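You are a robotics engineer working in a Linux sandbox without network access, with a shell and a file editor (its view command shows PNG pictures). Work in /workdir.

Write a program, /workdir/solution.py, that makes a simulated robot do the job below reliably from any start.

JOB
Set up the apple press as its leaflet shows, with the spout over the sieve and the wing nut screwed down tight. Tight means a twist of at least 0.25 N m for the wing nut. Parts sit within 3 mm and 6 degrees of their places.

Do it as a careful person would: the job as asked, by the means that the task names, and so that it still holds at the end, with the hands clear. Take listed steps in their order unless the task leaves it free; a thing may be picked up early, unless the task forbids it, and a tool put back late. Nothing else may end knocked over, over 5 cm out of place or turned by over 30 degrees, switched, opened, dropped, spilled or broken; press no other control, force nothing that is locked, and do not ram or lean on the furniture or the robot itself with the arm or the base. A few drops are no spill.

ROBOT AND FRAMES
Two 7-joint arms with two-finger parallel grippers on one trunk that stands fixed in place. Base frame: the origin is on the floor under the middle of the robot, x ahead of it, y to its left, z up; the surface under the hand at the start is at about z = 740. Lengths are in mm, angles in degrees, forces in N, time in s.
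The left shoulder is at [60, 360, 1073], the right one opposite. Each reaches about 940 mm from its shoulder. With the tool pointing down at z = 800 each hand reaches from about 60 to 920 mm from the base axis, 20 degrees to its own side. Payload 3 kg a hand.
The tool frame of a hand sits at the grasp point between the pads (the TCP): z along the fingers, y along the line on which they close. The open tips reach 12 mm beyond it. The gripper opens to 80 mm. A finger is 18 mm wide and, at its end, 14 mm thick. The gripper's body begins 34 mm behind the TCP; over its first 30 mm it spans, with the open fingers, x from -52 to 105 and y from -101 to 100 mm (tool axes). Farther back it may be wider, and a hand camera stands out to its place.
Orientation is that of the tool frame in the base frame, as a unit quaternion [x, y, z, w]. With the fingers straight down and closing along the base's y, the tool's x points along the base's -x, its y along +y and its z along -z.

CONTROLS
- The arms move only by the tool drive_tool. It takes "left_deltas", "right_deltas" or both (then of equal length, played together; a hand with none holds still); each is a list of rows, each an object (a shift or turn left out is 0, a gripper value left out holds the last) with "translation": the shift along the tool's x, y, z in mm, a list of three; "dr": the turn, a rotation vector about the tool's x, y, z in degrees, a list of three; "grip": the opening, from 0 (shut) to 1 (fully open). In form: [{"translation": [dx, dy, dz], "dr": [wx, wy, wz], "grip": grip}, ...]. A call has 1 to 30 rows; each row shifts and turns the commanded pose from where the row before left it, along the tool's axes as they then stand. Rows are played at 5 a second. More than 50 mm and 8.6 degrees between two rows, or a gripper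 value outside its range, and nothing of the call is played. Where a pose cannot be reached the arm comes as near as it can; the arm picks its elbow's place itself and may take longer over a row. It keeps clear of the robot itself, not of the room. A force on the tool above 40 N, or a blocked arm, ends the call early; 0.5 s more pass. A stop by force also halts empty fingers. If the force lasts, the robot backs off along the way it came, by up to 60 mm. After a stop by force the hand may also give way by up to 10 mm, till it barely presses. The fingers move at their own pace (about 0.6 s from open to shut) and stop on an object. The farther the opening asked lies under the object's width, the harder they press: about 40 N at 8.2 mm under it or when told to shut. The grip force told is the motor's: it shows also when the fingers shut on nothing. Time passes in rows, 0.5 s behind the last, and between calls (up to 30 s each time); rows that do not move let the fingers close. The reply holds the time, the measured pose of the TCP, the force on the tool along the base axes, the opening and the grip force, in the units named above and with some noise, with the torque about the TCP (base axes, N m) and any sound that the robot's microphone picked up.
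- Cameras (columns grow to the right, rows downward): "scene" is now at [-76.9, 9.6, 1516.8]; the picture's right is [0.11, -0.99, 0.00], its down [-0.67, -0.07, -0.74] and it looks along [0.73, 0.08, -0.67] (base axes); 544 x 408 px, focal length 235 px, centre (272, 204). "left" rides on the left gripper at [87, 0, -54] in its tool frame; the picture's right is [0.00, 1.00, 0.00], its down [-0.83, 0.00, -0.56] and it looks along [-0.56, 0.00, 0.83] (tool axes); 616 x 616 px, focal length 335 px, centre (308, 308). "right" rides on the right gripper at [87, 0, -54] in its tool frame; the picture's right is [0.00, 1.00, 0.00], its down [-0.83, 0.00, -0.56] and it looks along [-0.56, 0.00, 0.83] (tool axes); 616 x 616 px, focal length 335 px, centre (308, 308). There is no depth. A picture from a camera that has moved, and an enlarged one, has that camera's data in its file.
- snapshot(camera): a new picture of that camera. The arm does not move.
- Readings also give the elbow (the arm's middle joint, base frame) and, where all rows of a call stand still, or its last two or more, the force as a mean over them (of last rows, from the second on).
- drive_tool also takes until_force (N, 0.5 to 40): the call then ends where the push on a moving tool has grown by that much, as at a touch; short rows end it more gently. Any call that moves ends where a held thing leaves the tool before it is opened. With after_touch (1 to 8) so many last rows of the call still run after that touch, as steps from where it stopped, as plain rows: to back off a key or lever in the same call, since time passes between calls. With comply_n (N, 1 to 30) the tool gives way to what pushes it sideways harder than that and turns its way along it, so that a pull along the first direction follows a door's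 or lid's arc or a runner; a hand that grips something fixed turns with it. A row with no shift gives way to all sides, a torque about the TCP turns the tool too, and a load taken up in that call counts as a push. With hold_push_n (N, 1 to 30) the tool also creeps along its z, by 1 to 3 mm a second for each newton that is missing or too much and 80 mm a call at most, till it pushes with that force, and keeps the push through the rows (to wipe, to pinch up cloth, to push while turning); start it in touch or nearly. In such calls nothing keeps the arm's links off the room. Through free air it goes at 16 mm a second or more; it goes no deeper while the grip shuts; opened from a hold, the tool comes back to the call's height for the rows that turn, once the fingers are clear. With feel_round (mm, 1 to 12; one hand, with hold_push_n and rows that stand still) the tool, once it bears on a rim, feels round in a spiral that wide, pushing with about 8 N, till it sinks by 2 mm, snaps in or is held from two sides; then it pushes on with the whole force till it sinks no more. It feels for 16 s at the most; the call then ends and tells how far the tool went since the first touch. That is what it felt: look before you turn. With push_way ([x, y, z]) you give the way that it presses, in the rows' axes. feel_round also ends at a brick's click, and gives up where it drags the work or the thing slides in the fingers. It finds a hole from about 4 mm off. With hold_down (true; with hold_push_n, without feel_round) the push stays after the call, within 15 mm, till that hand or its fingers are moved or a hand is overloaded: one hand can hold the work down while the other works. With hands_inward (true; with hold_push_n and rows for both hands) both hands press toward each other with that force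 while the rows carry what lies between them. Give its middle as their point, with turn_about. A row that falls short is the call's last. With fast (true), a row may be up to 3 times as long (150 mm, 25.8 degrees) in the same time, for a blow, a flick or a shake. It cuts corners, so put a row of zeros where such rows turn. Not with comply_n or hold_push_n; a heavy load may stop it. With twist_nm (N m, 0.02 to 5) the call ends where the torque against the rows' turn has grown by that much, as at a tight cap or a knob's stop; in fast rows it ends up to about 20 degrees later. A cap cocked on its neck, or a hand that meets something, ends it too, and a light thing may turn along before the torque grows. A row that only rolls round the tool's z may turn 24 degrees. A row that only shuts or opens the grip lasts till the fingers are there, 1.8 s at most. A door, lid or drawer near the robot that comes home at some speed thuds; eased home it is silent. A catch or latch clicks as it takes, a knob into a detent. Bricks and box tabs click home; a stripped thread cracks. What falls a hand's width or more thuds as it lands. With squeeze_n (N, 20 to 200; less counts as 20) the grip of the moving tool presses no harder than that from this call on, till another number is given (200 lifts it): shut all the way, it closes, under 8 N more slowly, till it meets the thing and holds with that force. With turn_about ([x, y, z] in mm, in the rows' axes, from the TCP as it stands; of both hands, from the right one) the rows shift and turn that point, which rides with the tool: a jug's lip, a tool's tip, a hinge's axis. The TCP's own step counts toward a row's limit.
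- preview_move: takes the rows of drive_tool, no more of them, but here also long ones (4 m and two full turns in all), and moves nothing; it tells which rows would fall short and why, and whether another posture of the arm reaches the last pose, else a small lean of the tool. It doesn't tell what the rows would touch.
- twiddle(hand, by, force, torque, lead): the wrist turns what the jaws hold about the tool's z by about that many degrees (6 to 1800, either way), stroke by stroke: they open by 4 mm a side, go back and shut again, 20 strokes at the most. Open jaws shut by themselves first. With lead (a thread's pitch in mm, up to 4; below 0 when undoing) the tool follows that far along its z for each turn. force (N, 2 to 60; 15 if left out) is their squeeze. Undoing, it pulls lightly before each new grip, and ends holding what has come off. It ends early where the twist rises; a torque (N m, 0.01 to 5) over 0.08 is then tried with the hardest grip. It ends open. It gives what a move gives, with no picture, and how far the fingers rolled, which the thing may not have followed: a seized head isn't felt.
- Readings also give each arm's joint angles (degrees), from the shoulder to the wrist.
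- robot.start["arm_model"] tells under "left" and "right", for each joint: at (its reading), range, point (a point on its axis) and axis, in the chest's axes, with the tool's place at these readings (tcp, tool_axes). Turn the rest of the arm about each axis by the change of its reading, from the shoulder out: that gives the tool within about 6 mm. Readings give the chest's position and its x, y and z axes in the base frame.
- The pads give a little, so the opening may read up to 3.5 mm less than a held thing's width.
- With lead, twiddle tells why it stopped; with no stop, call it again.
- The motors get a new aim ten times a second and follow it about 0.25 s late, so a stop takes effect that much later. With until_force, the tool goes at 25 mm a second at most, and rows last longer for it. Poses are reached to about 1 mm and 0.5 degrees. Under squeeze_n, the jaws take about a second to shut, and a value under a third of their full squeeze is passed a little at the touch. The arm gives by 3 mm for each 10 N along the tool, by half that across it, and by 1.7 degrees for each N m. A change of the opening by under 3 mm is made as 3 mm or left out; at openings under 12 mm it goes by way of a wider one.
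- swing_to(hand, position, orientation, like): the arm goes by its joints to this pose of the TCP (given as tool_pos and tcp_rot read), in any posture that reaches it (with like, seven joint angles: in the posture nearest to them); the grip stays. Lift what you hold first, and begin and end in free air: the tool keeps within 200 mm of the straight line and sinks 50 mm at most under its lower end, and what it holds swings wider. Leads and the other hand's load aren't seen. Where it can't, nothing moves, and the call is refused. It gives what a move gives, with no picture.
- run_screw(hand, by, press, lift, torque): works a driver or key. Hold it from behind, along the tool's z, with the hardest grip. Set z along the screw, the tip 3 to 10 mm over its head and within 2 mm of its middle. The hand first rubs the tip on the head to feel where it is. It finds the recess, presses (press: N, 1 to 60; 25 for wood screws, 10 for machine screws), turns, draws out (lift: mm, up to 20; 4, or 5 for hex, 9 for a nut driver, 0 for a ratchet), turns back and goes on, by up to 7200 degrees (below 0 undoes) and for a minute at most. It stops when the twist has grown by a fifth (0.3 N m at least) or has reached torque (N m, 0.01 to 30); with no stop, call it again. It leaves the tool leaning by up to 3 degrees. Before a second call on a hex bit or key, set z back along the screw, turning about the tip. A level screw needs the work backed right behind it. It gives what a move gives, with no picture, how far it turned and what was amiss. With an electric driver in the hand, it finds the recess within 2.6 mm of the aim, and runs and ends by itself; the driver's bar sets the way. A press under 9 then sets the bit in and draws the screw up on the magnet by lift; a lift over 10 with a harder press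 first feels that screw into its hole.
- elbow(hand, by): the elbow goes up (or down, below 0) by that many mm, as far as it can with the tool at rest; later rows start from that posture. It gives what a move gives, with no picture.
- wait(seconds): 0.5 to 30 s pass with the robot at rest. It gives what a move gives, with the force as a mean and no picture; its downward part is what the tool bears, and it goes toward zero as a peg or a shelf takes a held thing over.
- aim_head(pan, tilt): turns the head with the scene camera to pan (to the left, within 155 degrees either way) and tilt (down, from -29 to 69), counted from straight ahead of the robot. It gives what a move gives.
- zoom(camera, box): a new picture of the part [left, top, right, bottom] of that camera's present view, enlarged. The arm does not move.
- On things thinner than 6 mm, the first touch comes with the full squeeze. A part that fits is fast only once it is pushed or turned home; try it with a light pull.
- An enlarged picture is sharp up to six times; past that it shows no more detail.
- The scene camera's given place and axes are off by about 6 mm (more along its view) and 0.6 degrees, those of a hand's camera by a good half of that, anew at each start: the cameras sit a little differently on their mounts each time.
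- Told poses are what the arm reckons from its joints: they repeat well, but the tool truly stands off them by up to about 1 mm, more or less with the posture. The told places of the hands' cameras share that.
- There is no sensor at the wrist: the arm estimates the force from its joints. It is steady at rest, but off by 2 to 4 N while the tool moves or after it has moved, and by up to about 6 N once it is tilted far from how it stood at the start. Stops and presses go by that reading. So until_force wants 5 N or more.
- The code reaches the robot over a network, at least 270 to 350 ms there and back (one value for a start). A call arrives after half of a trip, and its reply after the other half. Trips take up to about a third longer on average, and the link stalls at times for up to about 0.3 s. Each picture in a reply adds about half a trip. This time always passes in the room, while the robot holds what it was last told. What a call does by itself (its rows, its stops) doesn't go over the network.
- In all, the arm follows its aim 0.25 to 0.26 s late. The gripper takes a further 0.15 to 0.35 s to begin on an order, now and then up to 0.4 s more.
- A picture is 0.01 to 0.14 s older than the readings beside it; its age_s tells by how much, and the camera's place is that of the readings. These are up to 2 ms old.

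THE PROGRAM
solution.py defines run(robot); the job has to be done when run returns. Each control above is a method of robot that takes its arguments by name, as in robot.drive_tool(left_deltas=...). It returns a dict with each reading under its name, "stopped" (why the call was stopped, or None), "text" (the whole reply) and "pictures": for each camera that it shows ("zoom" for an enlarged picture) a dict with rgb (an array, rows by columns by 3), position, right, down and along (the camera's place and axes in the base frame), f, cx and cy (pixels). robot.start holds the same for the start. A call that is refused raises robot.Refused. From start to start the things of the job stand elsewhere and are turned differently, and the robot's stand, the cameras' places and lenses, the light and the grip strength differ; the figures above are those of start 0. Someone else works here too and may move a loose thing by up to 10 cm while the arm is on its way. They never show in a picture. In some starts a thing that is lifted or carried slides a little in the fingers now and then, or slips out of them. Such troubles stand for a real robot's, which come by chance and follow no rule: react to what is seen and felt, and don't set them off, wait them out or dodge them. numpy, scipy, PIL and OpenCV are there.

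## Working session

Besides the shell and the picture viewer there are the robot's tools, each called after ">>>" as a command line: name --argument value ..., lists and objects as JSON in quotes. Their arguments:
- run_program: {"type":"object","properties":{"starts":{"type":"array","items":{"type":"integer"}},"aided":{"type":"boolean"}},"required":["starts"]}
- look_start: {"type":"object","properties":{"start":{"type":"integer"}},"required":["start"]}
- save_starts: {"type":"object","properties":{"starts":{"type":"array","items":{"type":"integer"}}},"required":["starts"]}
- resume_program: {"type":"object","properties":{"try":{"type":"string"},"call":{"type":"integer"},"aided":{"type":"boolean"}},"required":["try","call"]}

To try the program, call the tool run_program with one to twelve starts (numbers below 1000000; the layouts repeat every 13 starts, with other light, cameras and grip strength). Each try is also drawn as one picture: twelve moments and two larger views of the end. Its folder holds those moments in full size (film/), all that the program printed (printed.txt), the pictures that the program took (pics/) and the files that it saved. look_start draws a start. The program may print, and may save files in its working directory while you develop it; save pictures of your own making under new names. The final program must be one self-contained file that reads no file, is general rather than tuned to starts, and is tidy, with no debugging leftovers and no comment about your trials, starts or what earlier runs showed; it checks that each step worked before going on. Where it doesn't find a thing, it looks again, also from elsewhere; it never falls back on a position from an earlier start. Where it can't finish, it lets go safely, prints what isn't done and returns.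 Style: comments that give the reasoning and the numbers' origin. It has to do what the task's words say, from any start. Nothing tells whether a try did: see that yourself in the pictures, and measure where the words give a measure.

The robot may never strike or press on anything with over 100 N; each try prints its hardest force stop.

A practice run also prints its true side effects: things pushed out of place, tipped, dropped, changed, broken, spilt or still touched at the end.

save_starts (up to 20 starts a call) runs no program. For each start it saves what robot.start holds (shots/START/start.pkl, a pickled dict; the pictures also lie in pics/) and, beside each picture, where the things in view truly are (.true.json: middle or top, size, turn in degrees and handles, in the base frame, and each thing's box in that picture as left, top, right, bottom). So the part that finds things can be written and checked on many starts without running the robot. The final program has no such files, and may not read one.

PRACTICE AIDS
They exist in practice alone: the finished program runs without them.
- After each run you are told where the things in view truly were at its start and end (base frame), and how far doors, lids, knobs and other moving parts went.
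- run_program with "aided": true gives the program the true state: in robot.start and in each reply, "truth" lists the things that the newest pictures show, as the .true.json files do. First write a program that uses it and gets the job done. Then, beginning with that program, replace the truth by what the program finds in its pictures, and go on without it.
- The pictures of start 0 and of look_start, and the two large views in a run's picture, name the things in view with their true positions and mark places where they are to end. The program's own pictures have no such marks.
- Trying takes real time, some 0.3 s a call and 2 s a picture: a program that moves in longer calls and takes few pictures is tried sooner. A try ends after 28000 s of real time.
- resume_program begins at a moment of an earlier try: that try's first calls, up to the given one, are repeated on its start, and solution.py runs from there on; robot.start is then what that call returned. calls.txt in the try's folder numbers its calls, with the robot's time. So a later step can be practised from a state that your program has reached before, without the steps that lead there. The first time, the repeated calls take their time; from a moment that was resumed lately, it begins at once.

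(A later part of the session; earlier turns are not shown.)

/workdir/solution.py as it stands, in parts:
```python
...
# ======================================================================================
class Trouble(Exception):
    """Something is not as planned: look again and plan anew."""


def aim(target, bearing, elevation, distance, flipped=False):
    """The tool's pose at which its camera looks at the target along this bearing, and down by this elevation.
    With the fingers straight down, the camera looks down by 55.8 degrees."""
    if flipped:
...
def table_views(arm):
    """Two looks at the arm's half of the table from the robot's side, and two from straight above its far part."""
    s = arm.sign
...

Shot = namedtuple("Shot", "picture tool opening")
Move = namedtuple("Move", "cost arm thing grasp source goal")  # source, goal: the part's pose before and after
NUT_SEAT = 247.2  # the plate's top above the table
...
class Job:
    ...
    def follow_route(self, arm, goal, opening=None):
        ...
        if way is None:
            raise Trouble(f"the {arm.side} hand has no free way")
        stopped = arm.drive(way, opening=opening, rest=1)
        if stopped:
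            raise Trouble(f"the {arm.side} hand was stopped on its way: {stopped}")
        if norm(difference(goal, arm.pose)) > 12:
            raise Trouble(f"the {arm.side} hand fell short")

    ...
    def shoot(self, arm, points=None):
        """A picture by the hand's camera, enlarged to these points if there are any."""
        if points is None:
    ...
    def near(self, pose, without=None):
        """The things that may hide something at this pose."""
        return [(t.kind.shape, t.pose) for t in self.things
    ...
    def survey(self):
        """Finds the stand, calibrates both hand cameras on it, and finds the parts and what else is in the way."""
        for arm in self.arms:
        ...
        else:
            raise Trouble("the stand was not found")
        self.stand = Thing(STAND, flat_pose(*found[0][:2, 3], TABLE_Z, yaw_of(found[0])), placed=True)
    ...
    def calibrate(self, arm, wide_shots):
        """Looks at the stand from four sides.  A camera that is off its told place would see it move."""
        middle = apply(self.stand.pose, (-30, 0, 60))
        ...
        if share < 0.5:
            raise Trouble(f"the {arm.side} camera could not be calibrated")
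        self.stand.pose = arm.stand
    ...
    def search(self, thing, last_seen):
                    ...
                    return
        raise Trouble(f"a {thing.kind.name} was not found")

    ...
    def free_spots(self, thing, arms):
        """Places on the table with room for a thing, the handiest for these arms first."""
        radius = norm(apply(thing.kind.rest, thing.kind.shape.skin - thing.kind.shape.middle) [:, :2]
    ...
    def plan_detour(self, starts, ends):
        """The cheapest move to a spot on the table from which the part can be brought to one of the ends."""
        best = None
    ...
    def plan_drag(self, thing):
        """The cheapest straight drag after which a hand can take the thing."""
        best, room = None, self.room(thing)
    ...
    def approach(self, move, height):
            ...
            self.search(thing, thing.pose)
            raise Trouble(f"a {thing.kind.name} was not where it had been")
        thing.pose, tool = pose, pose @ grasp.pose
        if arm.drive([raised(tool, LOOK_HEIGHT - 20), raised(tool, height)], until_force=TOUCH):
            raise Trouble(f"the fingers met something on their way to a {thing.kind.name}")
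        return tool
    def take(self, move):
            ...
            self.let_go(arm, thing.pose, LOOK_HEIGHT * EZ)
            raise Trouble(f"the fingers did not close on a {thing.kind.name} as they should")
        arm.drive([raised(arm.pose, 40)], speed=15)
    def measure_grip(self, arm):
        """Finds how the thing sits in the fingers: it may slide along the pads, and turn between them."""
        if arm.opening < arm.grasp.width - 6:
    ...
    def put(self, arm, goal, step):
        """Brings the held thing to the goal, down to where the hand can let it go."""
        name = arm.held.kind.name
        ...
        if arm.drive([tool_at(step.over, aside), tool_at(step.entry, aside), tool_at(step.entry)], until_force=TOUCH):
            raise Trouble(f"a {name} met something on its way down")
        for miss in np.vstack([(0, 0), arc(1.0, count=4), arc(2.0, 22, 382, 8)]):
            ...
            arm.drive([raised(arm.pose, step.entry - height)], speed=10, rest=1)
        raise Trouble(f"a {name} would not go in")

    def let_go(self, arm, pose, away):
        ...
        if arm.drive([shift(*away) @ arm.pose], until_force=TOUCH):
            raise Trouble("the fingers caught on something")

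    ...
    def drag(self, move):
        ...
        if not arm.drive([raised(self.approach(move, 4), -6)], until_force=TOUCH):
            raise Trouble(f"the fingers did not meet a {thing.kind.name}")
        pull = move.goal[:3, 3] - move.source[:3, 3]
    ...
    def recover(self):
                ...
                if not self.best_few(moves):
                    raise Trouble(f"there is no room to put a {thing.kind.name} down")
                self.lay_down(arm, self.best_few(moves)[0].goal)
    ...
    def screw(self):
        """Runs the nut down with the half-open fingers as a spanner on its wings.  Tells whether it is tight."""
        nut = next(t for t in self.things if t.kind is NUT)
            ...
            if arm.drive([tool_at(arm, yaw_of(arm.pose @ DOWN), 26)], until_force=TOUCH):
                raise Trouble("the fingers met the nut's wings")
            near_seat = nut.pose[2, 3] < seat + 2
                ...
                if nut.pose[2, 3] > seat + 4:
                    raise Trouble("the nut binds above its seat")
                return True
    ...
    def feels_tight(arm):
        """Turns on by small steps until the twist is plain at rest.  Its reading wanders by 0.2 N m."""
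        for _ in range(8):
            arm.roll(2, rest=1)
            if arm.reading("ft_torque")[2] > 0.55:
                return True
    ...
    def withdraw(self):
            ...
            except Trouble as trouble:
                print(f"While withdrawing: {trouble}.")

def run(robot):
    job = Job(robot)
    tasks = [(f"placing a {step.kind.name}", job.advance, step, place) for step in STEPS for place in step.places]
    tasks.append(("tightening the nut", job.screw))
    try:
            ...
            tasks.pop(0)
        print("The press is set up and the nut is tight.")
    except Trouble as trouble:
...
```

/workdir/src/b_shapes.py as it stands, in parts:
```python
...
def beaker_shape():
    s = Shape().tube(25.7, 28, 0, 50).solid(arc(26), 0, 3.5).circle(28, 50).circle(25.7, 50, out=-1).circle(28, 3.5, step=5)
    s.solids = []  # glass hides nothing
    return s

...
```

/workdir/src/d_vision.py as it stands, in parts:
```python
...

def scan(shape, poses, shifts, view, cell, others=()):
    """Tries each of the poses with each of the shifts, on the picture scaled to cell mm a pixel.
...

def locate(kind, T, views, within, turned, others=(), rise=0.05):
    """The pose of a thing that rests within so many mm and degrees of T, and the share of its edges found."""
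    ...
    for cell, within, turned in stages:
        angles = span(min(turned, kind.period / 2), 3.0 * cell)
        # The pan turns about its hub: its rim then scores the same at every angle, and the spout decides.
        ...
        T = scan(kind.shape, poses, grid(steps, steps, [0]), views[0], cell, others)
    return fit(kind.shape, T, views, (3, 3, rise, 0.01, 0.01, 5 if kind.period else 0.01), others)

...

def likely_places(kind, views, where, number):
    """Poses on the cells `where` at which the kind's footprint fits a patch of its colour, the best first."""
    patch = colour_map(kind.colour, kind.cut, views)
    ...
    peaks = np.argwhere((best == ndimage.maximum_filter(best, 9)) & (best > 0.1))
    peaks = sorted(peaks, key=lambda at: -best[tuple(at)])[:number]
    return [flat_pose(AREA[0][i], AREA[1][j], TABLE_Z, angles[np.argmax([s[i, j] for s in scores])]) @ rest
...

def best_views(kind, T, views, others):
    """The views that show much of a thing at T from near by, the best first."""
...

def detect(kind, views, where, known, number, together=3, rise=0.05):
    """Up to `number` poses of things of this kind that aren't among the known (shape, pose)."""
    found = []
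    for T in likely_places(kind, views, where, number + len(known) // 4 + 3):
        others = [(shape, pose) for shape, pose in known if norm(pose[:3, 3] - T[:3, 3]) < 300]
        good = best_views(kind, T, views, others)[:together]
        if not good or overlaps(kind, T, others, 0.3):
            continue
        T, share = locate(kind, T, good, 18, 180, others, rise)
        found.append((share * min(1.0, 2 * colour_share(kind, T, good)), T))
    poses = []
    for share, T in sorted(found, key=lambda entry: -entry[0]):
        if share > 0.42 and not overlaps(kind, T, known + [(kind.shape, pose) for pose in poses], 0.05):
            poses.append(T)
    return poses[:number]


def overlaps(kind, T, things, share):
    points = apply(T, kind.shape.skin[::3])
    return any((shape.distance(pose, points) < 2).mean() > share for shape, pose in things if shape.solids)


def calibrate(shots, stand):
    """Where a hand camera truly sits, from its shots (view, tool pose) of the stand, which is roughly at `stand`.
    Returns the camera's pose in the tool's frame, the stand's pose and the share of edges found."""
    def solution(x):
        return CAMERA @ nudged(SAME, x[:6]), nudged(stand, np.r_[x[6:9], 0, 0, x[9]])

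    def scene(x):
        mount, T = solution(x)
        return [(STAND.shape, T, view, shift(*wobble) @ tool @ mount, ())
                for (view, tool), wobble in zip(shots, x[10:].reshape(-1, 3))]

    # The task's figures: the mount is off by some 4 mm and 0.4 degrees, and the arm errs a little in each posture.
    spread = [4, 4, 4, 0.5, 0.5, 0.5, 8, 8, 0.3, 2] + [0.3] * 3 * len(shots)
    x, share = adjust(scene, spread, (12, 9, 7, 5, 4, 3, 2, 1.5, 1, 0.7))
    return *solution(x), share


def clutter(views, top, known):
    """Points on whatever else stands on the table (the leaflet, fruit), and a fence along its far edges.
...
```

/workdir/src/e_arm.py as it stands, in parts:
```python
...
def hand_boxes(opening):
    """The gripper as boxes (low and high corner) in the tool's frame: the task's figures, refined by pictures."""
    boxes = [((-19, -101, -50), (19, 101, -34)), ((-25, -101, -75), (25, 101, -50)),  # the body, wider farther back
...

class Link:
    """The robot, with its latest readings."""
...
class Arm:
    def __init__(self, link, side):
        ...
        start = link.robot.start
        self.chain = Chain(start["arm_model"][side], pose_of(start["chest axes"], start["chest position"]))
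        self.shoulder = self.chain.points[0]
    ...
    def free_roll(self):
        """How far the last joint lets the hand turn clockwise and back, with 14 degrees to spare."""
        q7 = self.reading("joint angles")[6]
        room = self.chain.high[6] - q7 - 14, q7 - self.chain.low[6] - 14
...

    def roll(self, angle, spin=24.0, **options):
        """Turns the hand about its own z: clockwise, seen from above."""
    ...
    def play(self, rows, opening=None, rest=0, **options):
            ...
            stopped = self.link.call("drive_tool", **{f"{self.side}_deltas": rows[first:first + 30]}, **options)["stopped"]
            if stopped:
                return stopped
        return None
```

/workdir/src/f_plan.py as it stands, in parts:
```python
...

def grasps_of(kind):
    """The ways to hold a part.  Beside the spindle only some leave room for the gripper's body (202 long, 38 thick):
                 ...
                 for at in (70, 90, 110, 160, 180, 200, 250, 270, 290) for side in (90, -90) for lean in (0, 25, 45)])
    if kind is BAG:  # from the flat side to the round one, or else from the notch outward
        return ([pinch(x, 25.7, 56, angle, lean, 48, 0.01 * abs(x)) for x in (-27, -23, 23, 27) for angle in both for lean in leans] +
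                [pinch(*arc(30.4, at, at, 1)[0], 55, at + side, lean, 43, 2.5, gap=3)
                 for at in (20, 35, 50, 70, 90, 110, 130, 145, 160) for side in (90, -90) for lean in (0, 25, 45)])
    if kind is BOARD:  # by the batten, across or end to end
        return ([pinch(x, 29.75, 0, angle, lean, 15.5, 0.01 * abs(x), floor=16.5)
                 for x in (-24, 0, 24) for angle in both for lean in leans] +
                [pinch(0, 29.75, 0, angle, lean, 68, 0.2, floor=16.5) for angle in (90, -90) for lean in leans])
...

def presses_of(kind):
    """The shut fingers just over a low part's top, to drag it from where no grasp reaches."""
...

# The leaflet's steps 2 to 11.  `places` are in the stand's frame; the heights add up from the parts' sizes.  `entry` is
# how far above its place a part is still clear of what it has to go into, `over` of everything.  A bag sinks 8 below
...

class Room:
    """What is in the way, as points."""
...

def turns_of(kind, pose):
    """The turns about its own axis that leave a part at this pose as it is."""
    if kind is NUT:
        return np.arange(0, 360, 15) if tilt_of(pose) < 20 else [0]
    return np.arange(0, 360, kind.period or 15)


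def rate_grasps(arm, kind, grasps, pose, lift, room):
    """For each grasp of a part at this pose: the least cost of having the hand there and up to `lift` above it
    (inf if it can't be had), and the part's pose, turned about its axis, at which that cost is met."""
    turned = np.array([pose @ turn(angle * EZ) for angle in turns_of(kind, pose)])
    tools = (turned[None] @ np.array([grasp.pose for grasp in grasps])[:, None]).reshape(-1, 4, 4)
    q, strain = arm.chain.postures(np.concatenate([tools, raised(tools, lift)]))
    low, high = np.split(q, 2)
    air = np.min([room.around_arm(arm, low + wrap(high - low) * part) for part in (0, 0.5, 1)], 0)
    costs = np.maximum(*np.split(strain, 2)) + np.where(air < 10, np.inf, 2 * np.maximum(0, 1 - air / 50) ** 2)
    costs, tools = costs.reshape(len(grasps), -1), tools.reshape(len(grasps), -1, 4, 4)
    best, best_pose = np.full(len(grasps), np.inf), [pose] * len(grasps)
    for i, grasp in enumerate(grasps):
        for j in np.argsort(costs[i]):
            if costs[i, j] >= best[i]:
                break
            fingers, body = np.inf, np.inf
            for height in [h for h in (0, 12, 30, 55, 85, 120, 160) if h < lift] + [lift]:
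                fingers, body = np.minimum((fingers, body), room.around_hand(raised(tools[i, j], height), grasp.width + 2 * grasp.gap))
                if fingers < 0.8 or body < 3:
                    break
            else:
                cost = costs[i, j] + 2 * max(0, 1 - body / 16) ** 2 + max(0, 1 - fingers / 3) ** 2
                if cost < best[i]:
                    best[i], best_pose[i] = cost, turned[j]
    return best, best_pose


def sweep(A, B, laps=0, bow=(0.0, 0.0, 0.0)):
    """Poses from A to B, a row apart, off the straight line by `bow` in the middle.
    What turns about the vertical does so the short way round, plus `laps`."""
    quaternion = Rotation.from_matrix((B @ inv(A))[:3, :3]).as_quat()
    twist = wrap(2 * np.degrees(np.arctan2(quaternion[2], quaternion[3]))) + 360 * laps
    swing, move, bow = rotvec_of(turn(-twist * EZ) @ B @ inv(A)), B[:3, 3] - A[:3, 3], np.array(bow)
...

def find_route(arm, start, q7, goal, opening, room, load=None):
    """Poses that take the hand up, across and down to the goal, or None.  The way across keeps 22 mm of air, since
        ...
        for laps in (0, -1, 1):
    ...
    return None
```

```bash
cd /workdir; cp -r src /tmp/src_v1; cat > /tmp/p.py <<'E'
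import re
def sub(f,a,b,n=1):
    s=open(f).read(); assert s.count(a)>=1,(f,a); assert n==0 or s.count(a)==n,(f,a,s.count(a)); open(f,'w').write(s.replace(a,b))
def between(f,a,b,new):
    s=open(f).read(); i=s.index(a); j=s.index(b,i) if b else len(s); open(f,'w').write(s[:i]+new+s[j:])
E
cp /tmp/p.py dev/p.py; cat > /tmp/e.py <<'E'
exec(open('/workdir/dev/p.py').read())
f='/workdir/src/f_plan.py'
between(f,'    if kind is BAG:  # from the flat side','    if kind is BOARD:  # by the batten','''    if kind is BAG:  # from the flat side to the round one, or else from the notch outward
        return ([pinch(x, 25.7, 56, angle, lean, 48, 0.01 * abs(x)) for x in (-27, -23, 23, 27) for angle in both for lean in leans] +
                [pinch(*arc(30.4, at, at, 1)[0], 55, at + side, lean, 43, 2.5, gap=3)
                 for at in (35, 50, 70, 90, 110, 130, 145) for side in (90, -90) for lean in (0, 25, 45)] +
                [pinch(x, y, tips, angle, lean, 41.5, 3.5, gap=3.9) for x in (-31.7, 31.7) for angle, lean, y, tips in
                 ((90, 0, -2, 52), (90, 25, -5, 52), (90, 40, -6, 52), (-90, 25, -6, 58), (-90, 40, -6, 62))])
''')
between(f,'def presses_of(kind):','# The leaflet\'s steps','''def spare_grasps_of(kind):
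    """Grasps from all sides, for a part that has fallen over."""
    def all_round(point, axis, width, gap=4.0):
        closing = pose_of([np.roll(axis, -1), axis, np.roll(axis, 1)], point)
        return [Grasp(closing @ turn(angle * EY) @ shift(z=-3), width, gap, 1.0) for angle in range(0, 360, 15)]

    lines = {
        BEAKER.name: [((0, 0, z), EY, 56) for z in (15, 25, 35)],
        SIEVE.name: [((0, 0, 22), EY, 58), ((0, 0, 8), EY, 47)],
        PAN.name: [((89, 0, z), EY, 24) for z in (7, 15)],
        CAGE.name: [((58.8, 0, z), EX, 8) for z in (6, 74)],
        BAG.name: [((x, 25.7, z), EY, 48) for x in (-25, 25) for z in (14, 36, 58)] +
                  [((x, y, 36), EZ, 72) for x, y in ((-33, 16), (0, 36), (33, 16))],
        BOARD.name: [((x, 25, 7), EY, 48) for x in (-25, 25)] + [((x, 10, 7), EZ, 14) for x in (-40, 40)] +
                    [((x, 29.75, 25), EY, 15.5) for x in (-24, 24)],
        BLOCK.name: [((x, 0, 10), axis, 20) for x in (0, 32) for axis in (EY, EZ)],
        PLATE.name: [((0, 0, 2.5), EY, 76, 2.0), ((0, 0, 14), EY, 30), ((28, 0, 3), EZ, 6)],
        NUT.name: [((0, 0, 15), EY, 30)] + [((x, 0, 27), EY, 7.2) for x in (-31, 31)],
    }
    return [grasp for line in lines[kind.name] for grasp in all_round(*line)]


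def presses_of(kind):
    """The shut fingers just over a low part's top, to drag it from where no grasp reaches."""
    tops = {BLOCK.name: [(0, 0, 20), (32, 0, 20)],
            BOARD.name: [(0, 29.75, 32), (-40, 12, 14), (40, 12, 14), (0, 46, 14)],
            NUT.name: [(0, 0, 30)]}
    presses = []
    for (x, y, z), angle, lean in itertools.product(tops.get(kind.name, ()), range(0, 360, 15), (0, 20, 32, 44)):
        press = pinch(0, 0, 0, angle, lean, 0, gap=0, floor=z + 2)
        edge = apply(press.pose, (8.75 * -np.sign(press.pose[2, 0].round(6)), 0, 12))  # the fingertips' lower edge touches
        presses.append(press._replace(pose=inv(kind.rest) @ shift(x - edge[0], y - edge[1]) @ press.pose))
    return presses


GRASPS = {kind.name: grasps_of(kind) for kind in PARTS}
ALL_GRASPS = {kind.name: GRASPS[kind.name] + spare_grasps_of(kind) for kind in PARTS}
PRESSES = {kind.name: presses_of(kind) for kind in PARTS}

''')
between(f,'# The leaflet\'s steps','class Room:','''# The leaflet's steps, part by part.  `place` is in the stand's frame; the heights add up from the parts' sizes.  `entry`
# is how far above its place a part is still clear of what it has to go into, `over` of everything.  A bag ends 8 below
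# the cage's rim, where no finger fits, and so slides the last `drop` by itself.  The nut slips 9 onto the spindle
# before its thread takes.
Step = namedtuple("Step", "kind place entry over drop")
STEPS = (
    Step(BEAKER, shift(RING_X, 0, 18), 11, 70, 0),
    Step(SIEVE, shift(RING_X, 0, 49.7), 23, 55, 0),
    Step(PAN, flat_pose(0, 0, 80, 180), 192, 215, 0),
    Step(CAGE, shift(z=83.3), 25, 212, 0),
    *(Step(BAG, flat_pose(0, 0, 83.3, yaw), 86, 212, 32) for yaw in (90, -90)),
    *(Step(BOARD, flat_pose(0, 0, 155.2, yaw), 20, 140, 0) for yaw in (90, -90)),
    *(Step(BLOCK, shift(0, y, 187.2), 8, 108, 0) for y in (23, -23)),
    *(Step(BLOCK, flat_pose(x, 0, 207.2, 90), 8, 88, 0) for x in (23, -23)),
    Step(PLATE, shift(z=227.2), 44, 68, 0),
    Step(NUT, shift(z=257), 15, 39, 0),
)
LOOK_HEIGHT = 90.0  # from so far above its grasp, the hand's camera has a whole part in view


class Thing:
    def __init__(self, kind, pose=None):
        self.kind, self.pose = kind, pose

    @property
    def points(self):
        return apply(self.pose, self.kind.shape.skin)

    @property
    def middle(self):
        return apply(self.pose, self.kind.shape.middle)


''')
between(f,'def turns_of(kind, pose):','def sweep(','''def turns_of(kind, pose):
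    """The poses, turned about its own axis, at which a part looks and serves as at this one."""
    if kind is NUT:
        angles = np.arange(0, 360, 15) if np.array_equal(pose[2, :3].round(3), EZ) else [0]
    else:
        angles = np.arange(0, 360, kind.period or 15)
    return [pose @ turn(angle * EZ) for angle in angles]


def rate_grasps(arm, grasps, poses, lift, room):
    """For each grasp: the least cost of having the hand on a part at one of these poses, and up to `lift` above it
    (inf if it can't be had), and the pose at which that cost is met."""
    tools = np.array(poses)[None] @ np.array([grasp.pose for grasp in grasps])[:, None]
    costs = np.full(tools.shape[:2], np.inf)
    # Leaning by over 60 degrees, the gripper's body would lie on the table.
    likely = (tools[..., 2, 2] < -0.49) & (norm(tools[..., :2, 3] - arm.shoulder[:2]) < 930)
    if likely.any():
        q, strain = arm.chain.postures(np.concatenate([tools[likely], raised(tools[likely], lift)]))
        low, high = np.split(q, 2)
        air = np.min([room.around_arm(arm, low + wrap(high - low) * part) for part in (0, 0.5, 1)], 0)
        costs[likely] = np.maximum(*np.split(strain, 2)) + np.where(air < 10, np.inf, 2 * np.maximum(0, 1 - air / 50) ** 2)
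    best, best_pose = np.full(len(grasps), np.inf), [poses[0]] * len(grasps)
    for i, grasp in enumerate(grasps):
        for j in np.argsort(costs[i]):
            if costs[i, j] >= best[i]:
                break
            fingers, body = np.inf, np.inf
            for height in [h for h in (0, 12, 30, 55, 85, 120, 160) if h < lift] + [lift]:
                fingers, body = np.minimum((fingers, body), room.around_hand(raised(tools[i, j], height), opening_for(grasp)))
                if fingers < 0.8 or body < 3:
                    break
            else:
                cost = costs[i, j] + 2 * max(0, 1 - body / 16) ** 2 + max(0, 1 - fingers / 3) ** 2
                if cost < best[i]:
                    best[i], best_pose[i] = cost, poses[j]
    return best, best_pose


''')
sub(f,'''def grasps_of(kind):''','''def opening_for(grasp):
    return min(grasp.width + 2 * grasp.gap, FULL_OPENING)


def grasps_of(kind):''')
between(f,'def find_route(',None,'''def find_route(arm, start, q7, goal, opening, room, load=None):
    """Poses that take the hand up, across and down to the goal, or None.  The way across keeps 22 mm of air, since
    the arm lags and cuts corners.  `load` are the points of a held part in the tool's frame."""
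    heights = {max(TABLE_Z + z, min(start[2, 3], goal[2, 3])) for z in (0, 95, 130, 190, 260, 330, 400)}
    # A bow toward the shoulder gets round the spindle and keeps a leaning hand within reach; one upward gets over it.
    inward = unit((arm.shoulder - (start + goal)[:3, 3] / 2) * (1, 1, 0))
    aside = unit(np.cross(EZ, goal[:3, 3] - start[:3, 3]))
    bows = [pull * inward + hump * EZ for pull in (0, 130, 260) for hump in (0, 90)] + [by * aside for by in (-160, -80, 80, 160)]
    # Low and short ways come first.
    for height, bow in sorted(itertools.product(heights, bows), key=lambda way: way[0] + 0.6 * norm(way[1]) + way[1][2] / 4):
        A, B = (raised(T, max(0.0, height - T[2, 3])) for T in (start, goal))
        for laps in (0, -1, 1):
            up, across, down = sweep(start, A), sweep(A, B, laps, bow), sweep(B, goal)
            if not all(min(room.around_hand(T, opening)) > 22 and (load is None or room.around_points(apply(T, load)) > 22)
                       for T in [A] + across) or not all(min(room.around_hand(T, opening)) > 0.5 for T in up[1:] + down):
                continue
            way = up + across + down
            q, strain = arm.chain.postures(np.array(way))
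            q[:, 6] = np.unwrap(np.r_[q7, q[:, 6]], period=360)[1:]
            if q[:, 6].min() < arm.chain.low[6] + 8 or q[:, 6].max() > arm.chain.high[6] - 8:
                continue
            if np.isfinite(strain[len(up):]).all() and np.abs(np.diff(q, axis=0)).max() < 40 and room.around_arm(arm, q).min() > 5:
                return way
            break
    return None
''')
E
python3 /tmp/e.py; grep -n "elbow" runs/021_start1/calls.txt | head -3; sed -n 60,64p runs/021_start1/calls.txt | cut -c1-200; ls start0 start0/pics
```

```text
60 144.3 s snapshot
61 149.9 s drive_tool
62 150.3 s snapshot
63 153.7 s drive_tool
64 154.0 s snapshot
start0:
pics

start0/pics:
000_left.json
000_left.png
000_right.json
000_right.png
000_scene.json
000_scene.png
```

```bash
cd /workdir; cat > /tmp/e.py <<'E'
exec(open('/workdir/dev/p.py').read())
f='/workdir/src/d_vision.py'
between(f,'def scan(shape, poses','def locate(','''def contrast_met(shape, poses, shifts, view, cell, others=(), most=200):
    """For each of the poses and each of its shifts: how much contrast up to `most` of the shape's edge points meet,
    in the picture scaled to cell mm a pixel."""
    shifts = np.broadcast_to(shifts, (len(poses), *shifts.shape[-2:]))
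    middles = view.project(apply(poses[0], shape.middle) + shifts[0])
    size = view.pixel_size(apply(poses[0], shape.middle) + shifts[0].mean(0))
    margin = (1.3 * norm(shape.skin - shape.middle).max() + 25) / size
    low, high = (np.clip(v, 0, view.tone.shape[1::-1]).astype(int) for v in (middles.min(0) - margin, middles.max(0) + margin))
    scores = np.zeros(shifts.shape[:2])
    if (high - low).min() < 24:
        return scores
    scale = min(1.0, size / cell)
    small = cv2.resize(view.tone[low[1]:high[1], low[0]:high[0]], None, fx=scale, fy=scale, interpolation=cv2.INTER_AREA)
    small = cv2.GaussianBlur(small, (0, 0), 0.6)
    down, right = np.gradient(small + (small - small.mean(2, keepdims=True)), axis=(0, 1))
    # Eight maps of the contrast across each direction, less that along it, and a ninth of red lines.
    maps = [norm(right * c + down * s) for c, s in arc(1.0, count=16)[:8].astype(np.float32)]
    maps = [np.maximum(maps[k] - maps[k - 4], 0) for k in range(8)]
    red = small[..., 0] - small[..., 1]
    maps.append(3 * np.maximum(red - cv2.GaussianBlur(red, (0, 0), 3), 0))
    maps = np.stack([cv2.GaussianBlur(m / (m + 0.08), (0, 0), 0.8) for m in maps])
    maps[:, [0, -1]] = maps[:, :, [0, -1]] = 0
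    for k, T in enumerate(poses):
        points, normals, weights, drawn = (v[::1 + len(v) // most] for v in outline(shape, T, view, others))
        layer = np.where(drawn, 8, np.rint(np.arctan2(normals[:, 1], normals[:, 0]) * 8 / np.pi).astype(int) % 8)
        pixels = (view.project(points + shifts[k][:, None]) - low + 0.5) * scale
        u, v = np.moveaxis(np.clip(pixels, 0, np.array(maps.shape[:0:-1]) - 1).astype(int), -1, 0)
        scores[k] = maps[layer, v, u] @ np.sqrt(weights) / (np.sqrt(weights).sum() + most / 20)
    return scores


def scan(shape, poses, shifts, views, cell, others=()):
    """Tries each of the poses with each of the shifts, and returns the one whose edges meet the most contrast."""
    scores = sum(contrast_met(shape, poses, shifts, view, cell, others) for view in views)
    i, j = np.unravel_index(scores.argmax(), scores.shape)
    return shift(*shifts[j]) @ poses[i]


def spun(kind, T, rotvecs):
    """The pose turned about the thing's middle by each of the rotation vectors.
    The pan turns about its hub: its rim then scores the same at every angle, and the spout decides."""
    about = shift(*apply(T, kind.shape.middle * (0, 0, 1) if kind is PAN else kind.shape.middle))
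    return [about @ turn(rotvec) @ inv(about) @ T for rotvec in rotvecs]


''')
between(f,'        angles = span(min(turned','    return fit(kind.shape, T, views, (3, 3, rise','''        poses = spun(kind, T, np.outer(span(min(turned, kind.period / 2), 3.0 * cell), EZ))
        steps = span(within, 1.5 * cell)
        T = scan(kind.shape, poses, grid(steps, steps, [0]), views[:1], cell, others)
''')
between(f,'def detect(kind','def overlaps(','''def detect(kind, views, where, known, number, together=3, rise=0.05):
    """Up to `number` poses of things of this kind that rest on the table and aren't among the known (shape, pose)."""
    found = []
    for T in likely_places(kind, views, where, known, number + 2):
        others = [(shape, pose) for shape, pose in known if norm(pose[:3, 3] - T[:3, 3]) < 300]
        good = best_views(kind, T, views, others)[:together]
        if good:
            T, share = locate(kind, T, good, 18, 180, others, rise)
            found.append((share * min(1.0, 2 * colour_share(kind, T, good)), T))
    poses = []
    for share, T in sorted(found, key=lambda entry: -entry[0]):
        if share > 0.42 and not overlaps(kind, T, known + [(kind.shape, pose) for pose in poses], 0.05):
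            poses.append(T)
    return poses[:number]


def attitudes(kind, tilts):
    """A thing's turns, 22.5 degrees apart, that tilt it by these angles from the way it rests."""
    round_ = kind.period < 90 or kind is PAN
    turns = []
    for tilt in tilts:
        count = max(1, round(16 * np.sin(np.radians(tilt))))
        for own in [0] if round_ else np.arange(count) * 360 / count:
            T = turn(tilt * EX) @ turn(own * EZ) @ kind.rest
            if lean_of(kind, righted(kind, T)) > tilt - 1:  # otherwise a smaller tilt looks the same
                turns += [turn(yaw * EZ) @ T for yaw in ([0] if round_ and count == 1 else np.arange(0, 360, 22.5))]
    return turns


def find_fallen(kind, views, spot, known, tilts):
    """A thing that has come to lie within 150 mm of the spot, on the table or on known things, tilted by about one
    of these angles.  Returns its pose and how well the views bear it out (0 to 1)."""
    shape, step, half = kind.shape, 8.0, 36
    heights = np.full((2 * half + 1,) * 2, TABLE_Z)
    for other, pose in known:
        points = apply(pose, other.skin[other.skin[:, 2] < 81])  # nothing stays on the spindle's tip
        at = np.clip(np.rint((points[:, :2] - spot[:2]) / step).astype(int) + half, 0, 2 * half)
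        np.maximum.at(heights, tuple(at.T), points[:, 2])

    def coloured(points):
        return np.mean([view.shows(kind.colour, points) for view in views], 0)

    # Only the 500 places that show its colour best are tried; the beaker has none, and gets the nearest.
    cells = grid(span(18, 1), span(18, 1)).astype(int) + half
    ground = np.c_[spot[:2] + (cells - half) * step, heights[tuple(cells.T)]]
    promise = coloured(ground[:, None] + grid(span(12, 12), span(12, 12), [8, 24])).mean(1) - norm(cells - half) / 100
    cells, ground = (v[np.argsort(-promise)[:500]] for v in (cells, ground))
    poses, shifts, colours = [], [], []
    for T in attitudes(kind, tilts):
        points = (shape.skin[::1 + len(shape.skin) // 240] - shape.middle) @ T[:3, :3].T
        under = cells[:, None] + np.rint(0.85 * points[:, :2] / step).astype(int)  # 0.85: room to slide into a gap
        middles = np.c_[ground[:, :2], (heights[under[..., 0], under[..., 1]] - points[:, 2]).max(1)]
        poses.append(shift(*middles[0] - apply(T, shape.middle)) @ T)
        shifts.append(middles - middles[0])
        colours.append(coloured(middles[:, None] + 0.85 * points[::10]).mean(1))
    if not poses:
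        return None, 0.0
    shifts = np.array(shifts)
    scores = np.mean([contrast_met(shape, poses, shifts, view, 3.5, most=80) for view in views], 0) + 0.15 * np.array(colours)
    turns = np.array(poses)[:, :3, :3]
    found = []
    for _ in range(8):
        i, j = np.unravel_index(scores.argmax(), scores.shape)
        found.append(settle(kind, shift(*shifts[i, j]) @ poses[i], views, known))
        alike = np.einsum("nij,ij->n", turns, turns[i]) > 1 + 2 * np.cos(np.radians(35))
        scores[np.ix_(alike, norm(ground - ground[j]) < 25)] = 0
        if found[-1][1] > 0.85:
            break
    return max(found, key=lambda entry: entry[1])


def settle(kind, T, views, known):
    """Refines a pose that may be off by 12 mm and 12 degrees in every way.  Returns it, and how well it is borne out."""
    others = [(shape, pose) for shape, pose in known if norm(pose[:2, 3] - T[:2, 3]) < 220]
    for cell in (2.4, 1.2, 0.6)[:3 if kind is BAG else 2]:  # the seam's zigzag is fine
        poses = spun(kind, T, grid(*[span(4 * cell, 4 * cell)] * 3))
        T = scan(kind.shape, poses, grid(*[span(4 * cell, 1.33 * cell)] * 3), views, cell, others)
        if kind in (PAN, CAGE):
            T = scan(kind.shape, spun(kind, T, np.outer(span(kind.period / 2, 3), T[:3, 2])), np.zeros((1, 3)), views, cell, others)
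    T, share = fit(kind.shape, T, views, (4, 4, 4, 6, 6, 6), others, windows=(3.5, 2.5, 1.5, 1.0, 0.7))
    # What is mostly hidden, or lies inside another thing, fits by chance.
    shown, whole = (sum(len(outline(kind.shape, T, view, hiding)[0]) for view in views) for hiding in (others, ()))
    if overlaps(kind, T, others, 0.15, -2) or apply(T, kind.shape.skin)[:, 2].min() < TABLE_Z - 5:
        return T, 0.0
    return righted(kind, T), share * min(1.0, 2 * shown / max(whole, 1))


''')
between(f,'def overlaps(','def calibrate(','''def overlaps(kind, T, things, share, gap=2.0):
    points = apply(T, kind.shape.skin[::3])
    return any((shape.distance(pose, points) < gap).mean() > share for shape, pose in things if shape.solids)


''')
sub(f,'''def likely_places(kind, views, where, number):
    """Poses on the cells `where` at which the kind's footprint fits a patch of its colour, the best first."""''','''def likely_places(kind, views, where, known, number):
    """Poses on the cells `where`, and off the known things, at which the kind's footprint fits a patch of its colour.
    The best come first."""''')
between(f,'    peaks = sorted(peaks, key','def best_views','''    poses = (flat_pose(AREA[0][i], AREA[1][j], TABLE_Z, angles[np.argmax([s[i, j] for s in scores])]) @ rest
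             for i, j in sorted(peaks, key=lambda at: -best[tuple(at)]))
    return list(itertools.islice((T for T in poses if not overlaps(kind, T, known, 0.3)), number))


''')
f='/workdir/src/c_kinds.py'
s=open(f).read().rstrip()+'''


def lean_of(kind, T):
    """By how much a thing is tilted from the way it rests on the table."""
    return tilt_of(T @ inv(kind.rest))


def righted(kind, T):
    """Of the poses in which a thing looks as at T, the one that is tilted least."""
    flips = {BLOCK.name: [angle * EX for angle in (90, 180, 270)], CAGE.name: [180 * EX], NUT.name: [180 * EZ]}
    about = shift(*kind.shape.middle)
    alike = [T] + [T @ about @ turn(flip) @ inv(about) for flip in flips.get(kind.name, ())]
    return min(alike, key=lambda pose: lean_of(kind, pose))


'''
open(f,'w').write(s)
f='/workdir/src/b_shapes.py'
sub(f,'''.circle(28, 3.5, step=5)
''','''.circle(28, 3.5, step=5)
    s.rod(28, 4, 46, step=5)
''')
f='/workdir/src/e_arm.py'
sub(f,'''class Link:''','''class Trouble(Exception):
    """Something is not as planned: look again and plan anew."""


class Link:''')
sub(f,'''    @property
    def free_roll(self):''','''    @property
    def holding(self):
        """Whether the thing is still between the fingers.  The pads give by up to 3.5 mm."""
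        return self.opening > max(self.grasp.width - 6, 0.8)

    @property
    def free_roll(self):''')
sub(f,'''            if stopped:
                return stopped
''','''            if self.held and not self.holding:
                raise Trouble(f"a {self.held.kind.name} slipped out of the fingers")
            if stopped:
                return stopped
''')
sub(f,'''    def roll(self, angle''','''    def raise_elbow(self):
        """Wide turns of the hand let the elbow drift from the posture that the plans reckon with."""
        planned = self.chain.forward(self.chain.postures(self.pose[None])[0])[0][0, 3]
        sunk = planned[2] - self.reading("elbow")[2]
        if sunk > 15:
            self.link.call("elbow", hand=self.side, by=float(sunk))

    def roll(self, angle''')
f='/workdir/src/f_plan.py'
sub(f,'for T in up[1:] + down):','for T in down):')
sub(f,'''            if np.isfinite(strain[len(up):]).all() and np.abs(np.diff(q, axis=0)).max() < 40 and room.around_arm(arm, q).min() > 5:
''','''            smooth = np.abs(np.diff(q, axis=0)).max() < 40
            if smooth and np.isfinite(strain[len(up):]).all() and room.around_arm(arm, q[len(up):]).min() > 5:
''')
E
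python3 /tmp/e.py; cat > src/g_job.py <<'E'
# ======================================================================================
# The job, in three layers: moving and looking, planning, and handling.
# ======================================================================================
def aim(target, bearing, elevation, distance, flipped=False):
    """The tool's pose at which its camera looks at the target along this bearing, and down by this elevation.
    With the fingers straight down, the camera looks down by 55.8 degrees."""
    if flipped:
        T = turn((bearing + 180) * EZ) @ turn((180 - elevation - 55.8) * EY) @ DOWN
    else:
        T = turn(bearing * EZ) @ turn((elevation - 55.8) * EY) @ DOWN
    camera = T @ CAMERA
    return shift(*(np.array(target) - camera[:3, 2] * distance - camera[:3, 3])) @ T


def table_views(arm):
    """Two looks at the arm's half of the table from the robot's side, and two from straight above its far part."""
    s = arm.sign
    return [aim((700, s * 420, TABLE_Z), 0, 75, 450), aim((700, s * 120, TABLE_Z), -s * 15, 75, 450),
            aim((800, s * 100, TABLE_Z), s * 20, 90, 450, True), aim((830, s * 400, TABLE_Z), s * 20, 90, 450, True)]


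Shot = namedtuple("Shot", "picture tool opening")
Move = namedtuple("Move", "cost arm thing grasp source goal")  # source, goal: the part's pose before and after
NUT_SEAT = 247.2  # the plate's top above the table
TOUCH = 7.0  # N; the force reading wanders by up to 4
SEEN = 0.45  # a thing is there if this share of its edges is found


class Scene:
    """What is known of the table, and the moves that keep it known."""

    def __init__(self, robot):
        self.link = Link(robot)
        self.arms = [Arm(self.link, side) for side in ("left", "right")]
        self.things, self.built = [], []  # built: the parts in their places, in the order of the steps
        self.stand = self.top = None
        self.clutter = np.zeros((1, 3))

    def room(self, thing=None, pose=None, finished=False):
        """What is in the way, with this thing left out or put at another pose; if asked, with the finished press."""
        poses = [(t.kind, pose if t is thing else t.pose) for t in self.things]
        poses += [(step.kind, self.stand.pose @ step.place) for step in STEPS if finished]
        return Room(np.vstack([self.clutter] + [apply(T, kind.shape.skin) for kind, T in poses if T is not None]))

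    def known(self):
        return [(t.kind.shape, t.pose) for t in self.things if t.pose is not None]

    def near(self, pose, without=None):
        """The things that may hide something at this pose."""
        return [(t.kind.shape, t.pose) for t in self.things
                if t is not without and t.pose is not None and norm(t.pose[:2, 3] - pose[:2, 3]) < 250]

    def loose(self):
        return [t for t in self.things if t is not self.stand and t not in self.built]

    def travel(self, arm, goal, opening=None):
        for other in self.arms:
            if other is not arm and norm(difference(other.home, other.pose)) > 10:
                self.follow_route(other, other.home)
        self.follow_route(arm, goal, opening)

    def follow_route(self, arm, goal, opening=None):
        load = apply(arm.grip, arm.held.kind.shape.skin[::4]) if arm.held else None
        way = find_route(arm, arm.pose, arm.reading("joint angles")[6], goal, max(opening or 0, arm.opening),
                         self.room(arm.held), load)
        if way is None:
            raise Trouble(f"the {arm.side} hand has no free way")
        stopped = arm.drive(way, opening=opening, rest=1)
        if stopped:
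            raise Trouble(f"the {arm.side} hand was stopped on its way: {stopped}")
        if goal[2, 3] > TABLE_Z + TIP_Z:
            arm.raise_elbow()
        if norm(difference(goal, arm.pose)) > 12:
            raise Trouble(f"the {arm.side} hand fell short")

    def shoot(self, arm, points=None):
        """A picture by the hand's camera, enlarged to these points if there are any."""
        if points is None:
            picture = self.link.call("snapshot", camera=arm.side)["pictures"][arm.side]
        else:
            lens = self.link.robot.start["pictures"][arm.side]
            local = apply(inv(arm.pose @ arm.mount), points)
            pixels = local[:, :2] / local[:, 2:] * lens["f"] + (lens["cx"], lens["cy"])
            size = len(lens["rgb"])
            side = int(np.clip(np.ptp(pixels, axis=0).max() + 40, size / 4, size))
            left, top = np.clip((pixels.min(0) + pixels.max(0) - side) / 2, 0, size - side).astype(int).tolist()
            picture = self.link.call("zoom", camera=arm.side, box=[left, top, left + side, top + side])["pictures"]["zoom"]
        camera = pose_of([picture["right"], picture["down"], picture["along"]], picture["position"])
        return Shot(picture, camera @ inv(CAMERA), arm.opening)

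    @staticmethod
    def view_of(arm, shot):
        return hand_view(shot.picture, shift(*arm.offset) @ shot.tool, arm.mount, shot.opening)

    def look(self, arm):
        return self.view_of(arm, self.shoot(arm))

    def visit(self, arm, poses, points=None):
        """Yields a shot from each of these poses that the hand can get to."""
        for pose in poses:
            try:
                self.travel(arm, pose)
            except Trouble:
                continue
            if points is not None:
                self.link.call("wait", seconds=0.5)  # an enlarged picture would show the arm still settling
            yield self.shoot(arm, points)

    def survey(self):
        """Finds the stand, calibrates both hand cameras on it, and finds the parts and what else is in the way."""
        for arm in self.arms:
            arm.drive([raised(arm.pose, arm.home[2, 3] - arm.pose[2, 3]), arm.home])
        shots = []
        for aside in (0, -70):
            for arm in self.arms:
                shots += [(arm, shot) for shot in self.visit(arm, shift(aside, aside * arm.sign) @ table_views(arm))]
            views = [self.view_of(*shot) for shot in shots]
            found = detect(STAND, views, table_map(views), [], 1, together=1, rise=5)
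            if found:
                break
        else:
            raise Trouble("the stand was not found")
        self.stand = Thing(STAND, flat_pose(*found[0][:2, 3], TABLE_Z, yaw_of(found[0])))
        self.things = [self.stand] + [Thing(kind) for kind in PARTS for _ in range(kind.count)]
        for arm in self.arms[::-1]:
            self.calibrate(arm, [shot for taker, shot in shots if taker is arm])
        views = [self.view_of(*shot) for shot in shots]
        self.top = table_map(views)
        for kind in PARTS:
            poses = detect(kind, views, self.within_reach(), self.known(), kind.count)
            for thing, pose in zip([t for t in self.things if t.kind is kind], poses):
                thing.pose = pose
        for thing in self.things:
            if thing.pose is None:
                self.search(thing)
        self.clutter = clutter(views, self.top, self.known())

    def calibrate(self, arm, wide_shots):
        """Looks at the stand from four sides.  A camera that is off its told place would see it move."""
        middle = apply(self.stand.pose, (-30, 0, 60))
        poses = [aim(middle, arm.sign * bearing, elevation, distance)
                 for bearing, elevation, distance in ((40, 70, 360), (-20, 56, 380), (-90, 60, 380), (-140, 80, 360))]
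        shots, offsets = list(wide_shots), []
        for shot in self.visit(arm, poses, self.stand.points):
            shots.append(shot)
            offsets.append(arm.pose[:3, 3] - shot.tool[:3, 3])
        arm.offset = np.mean(offsets or [arm.offset], 0)
        arm.mount, arm.stand, share = calibrate([(self.view_of(arm, shot), shift(*arm.offset) @ shot.tool)
                                                 for shot in shots], self.stand.pose)
        if share < 0.5:
            raise Trouble(f"the {arm.side} camera could not be calibrated")
        self.stand.pose = arm.stand

    def within_reach(self):
        """The cells of the table on which a part may lie: the arms reach 940."""
        far = np.min([norm(grid(*AREA) - arm.shoulder[:2]) for arm in self.arms], 0)
        return self.top & (far < 960).reshape(self.top.shape)

    def look_around(self, spot):
        """The nearer arm, and up to four of its views of a spot from different sides."""
        target = np.r_[spot[:2], TABLE_Z + (120 if norm(spot[:2] - self.stand.pose[:2, 3]) < 120 else 30)]
        arm = min(self.arms, key=lambda a: norm(a.shoulder - target))
        bearing = heading(target - arm.shoulder)
        sides = [(-65, 62), (0, 62), (65, 62), (0, 90), (35, 50), (-35, 50), (0, 45)]
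        poses = [aim(target, bearing + aside, elevation, 370, elevation == 90) for aside, elevation in sides]
        return arm, [self.view_of(arm, shot) for shot in itertools.islice(self.visit(arm, poses), 4)]

    def find_at(self, thing, spot, views):
        """Looks for a part in views of a spot: first as it was last seen, then nearly upright, then in any way."""
        last_seen, thing.pose = thing.pose, None
        known = self.known()
        pose, merit = (None, 0.0) if last_seen is None else settle(thing.kind, last_seen, views, known)
        for tilts in ((0, 22.5), np.arange(45, 181, 22.5)):
            if merit < 0.75:
                pose, merit = max((pose, merit), find_fallen(thing.kind, views, spot, known, tilts), key=lambda entry: entry[1])
        thing.pose = pose if merit > SEEN else last_seen
        return merit > SEEN

    def search(self, thing):
        """Looks for a part where it was last seen, then wherever its colour shows.  Returns the arm that saw it."""
        spots, tried = [] if thing.pose is None else [thing.middle], []
        last_seen, thing.pose = thing.pose, None  # it is no longer in the way there
        for wide in (False, True):
            if wide:
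                views = [self.view_of(arm, shot) for arm in self.arms for shot in self.visit(arm, table_views(arm))]
                spots = [apply(T, thing.kind.shape.middle) for T in
                         likely_places(thing.kind, views, self.within_reach(), self.known(), 3)] + [self.stand.middle]
            for spot in spots:
                if all(norm((spot - other)[:2]) > 60 for other in tried):
                    tried.append(spot)
                    arm, views = self.look_around(spot)
                    thing.pose = None if wide else last_seen
                    if len(views) > 1 and self.find_at(thing, spot, views):
                        return arm
                    thing.pose = None
        raise Trouble(f"a {thing.kind.name} was not found")


class Planner(Scene):
    """Chooses hands, grasps and moves.  A cost of 1 is about that of a strained posture or a narrow gap."""

    def __init__(self, robot):
        super().__init__(robot)
        self.mishaps = Counter()  # by arm and grasp

    def over_stand(self, thing):
        """Whether a loose part lies where the press is built."""
        local = apply(inv(self.stand.pose), thing.points)
        return ((local[:, 2] > 17) & ((norm(local[:, :2]) < 85) | (norm(local[:, :2] - (RING_X, 0)) < 45))).any()

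    def lift_for(self, thing):
        """How far a part has to go straight up: over the spindle's tip, if it lies on the press."""
        if norm((thing.middle - self.stand.pose[:3, 3])[:2]) > 70:
            return LOOK_HEIGHT
        return max(LOOK_HEIGHT, TABLE_Z + TIP_Z + 25 - thing.points[:, 2].min())

    def rate(self, arm, thing, grasps, poses, lift, room):
        """Moves that have the hand on a thing at the best of these poses, one for each grasp."""
        return [Move(cost + 0.4 * self.mishaps[arm, id(grasp)] ** 2, arm, thing, grasp, T, T)
                for grasp, cost, T in zip(grasps, *rate_grasps(arm, grasps, poses, lift, room))]

    def departures(self, arm, thing, table=GRASPS, finished=False):
        return self.rate(arm, thing, table[thing.kind.name], turns_of(thing.kind, thing.pose), self.lift_for(thing),
                         self.room(finished=finished))

    def arrivals(self, arm, thing, step, grasps):
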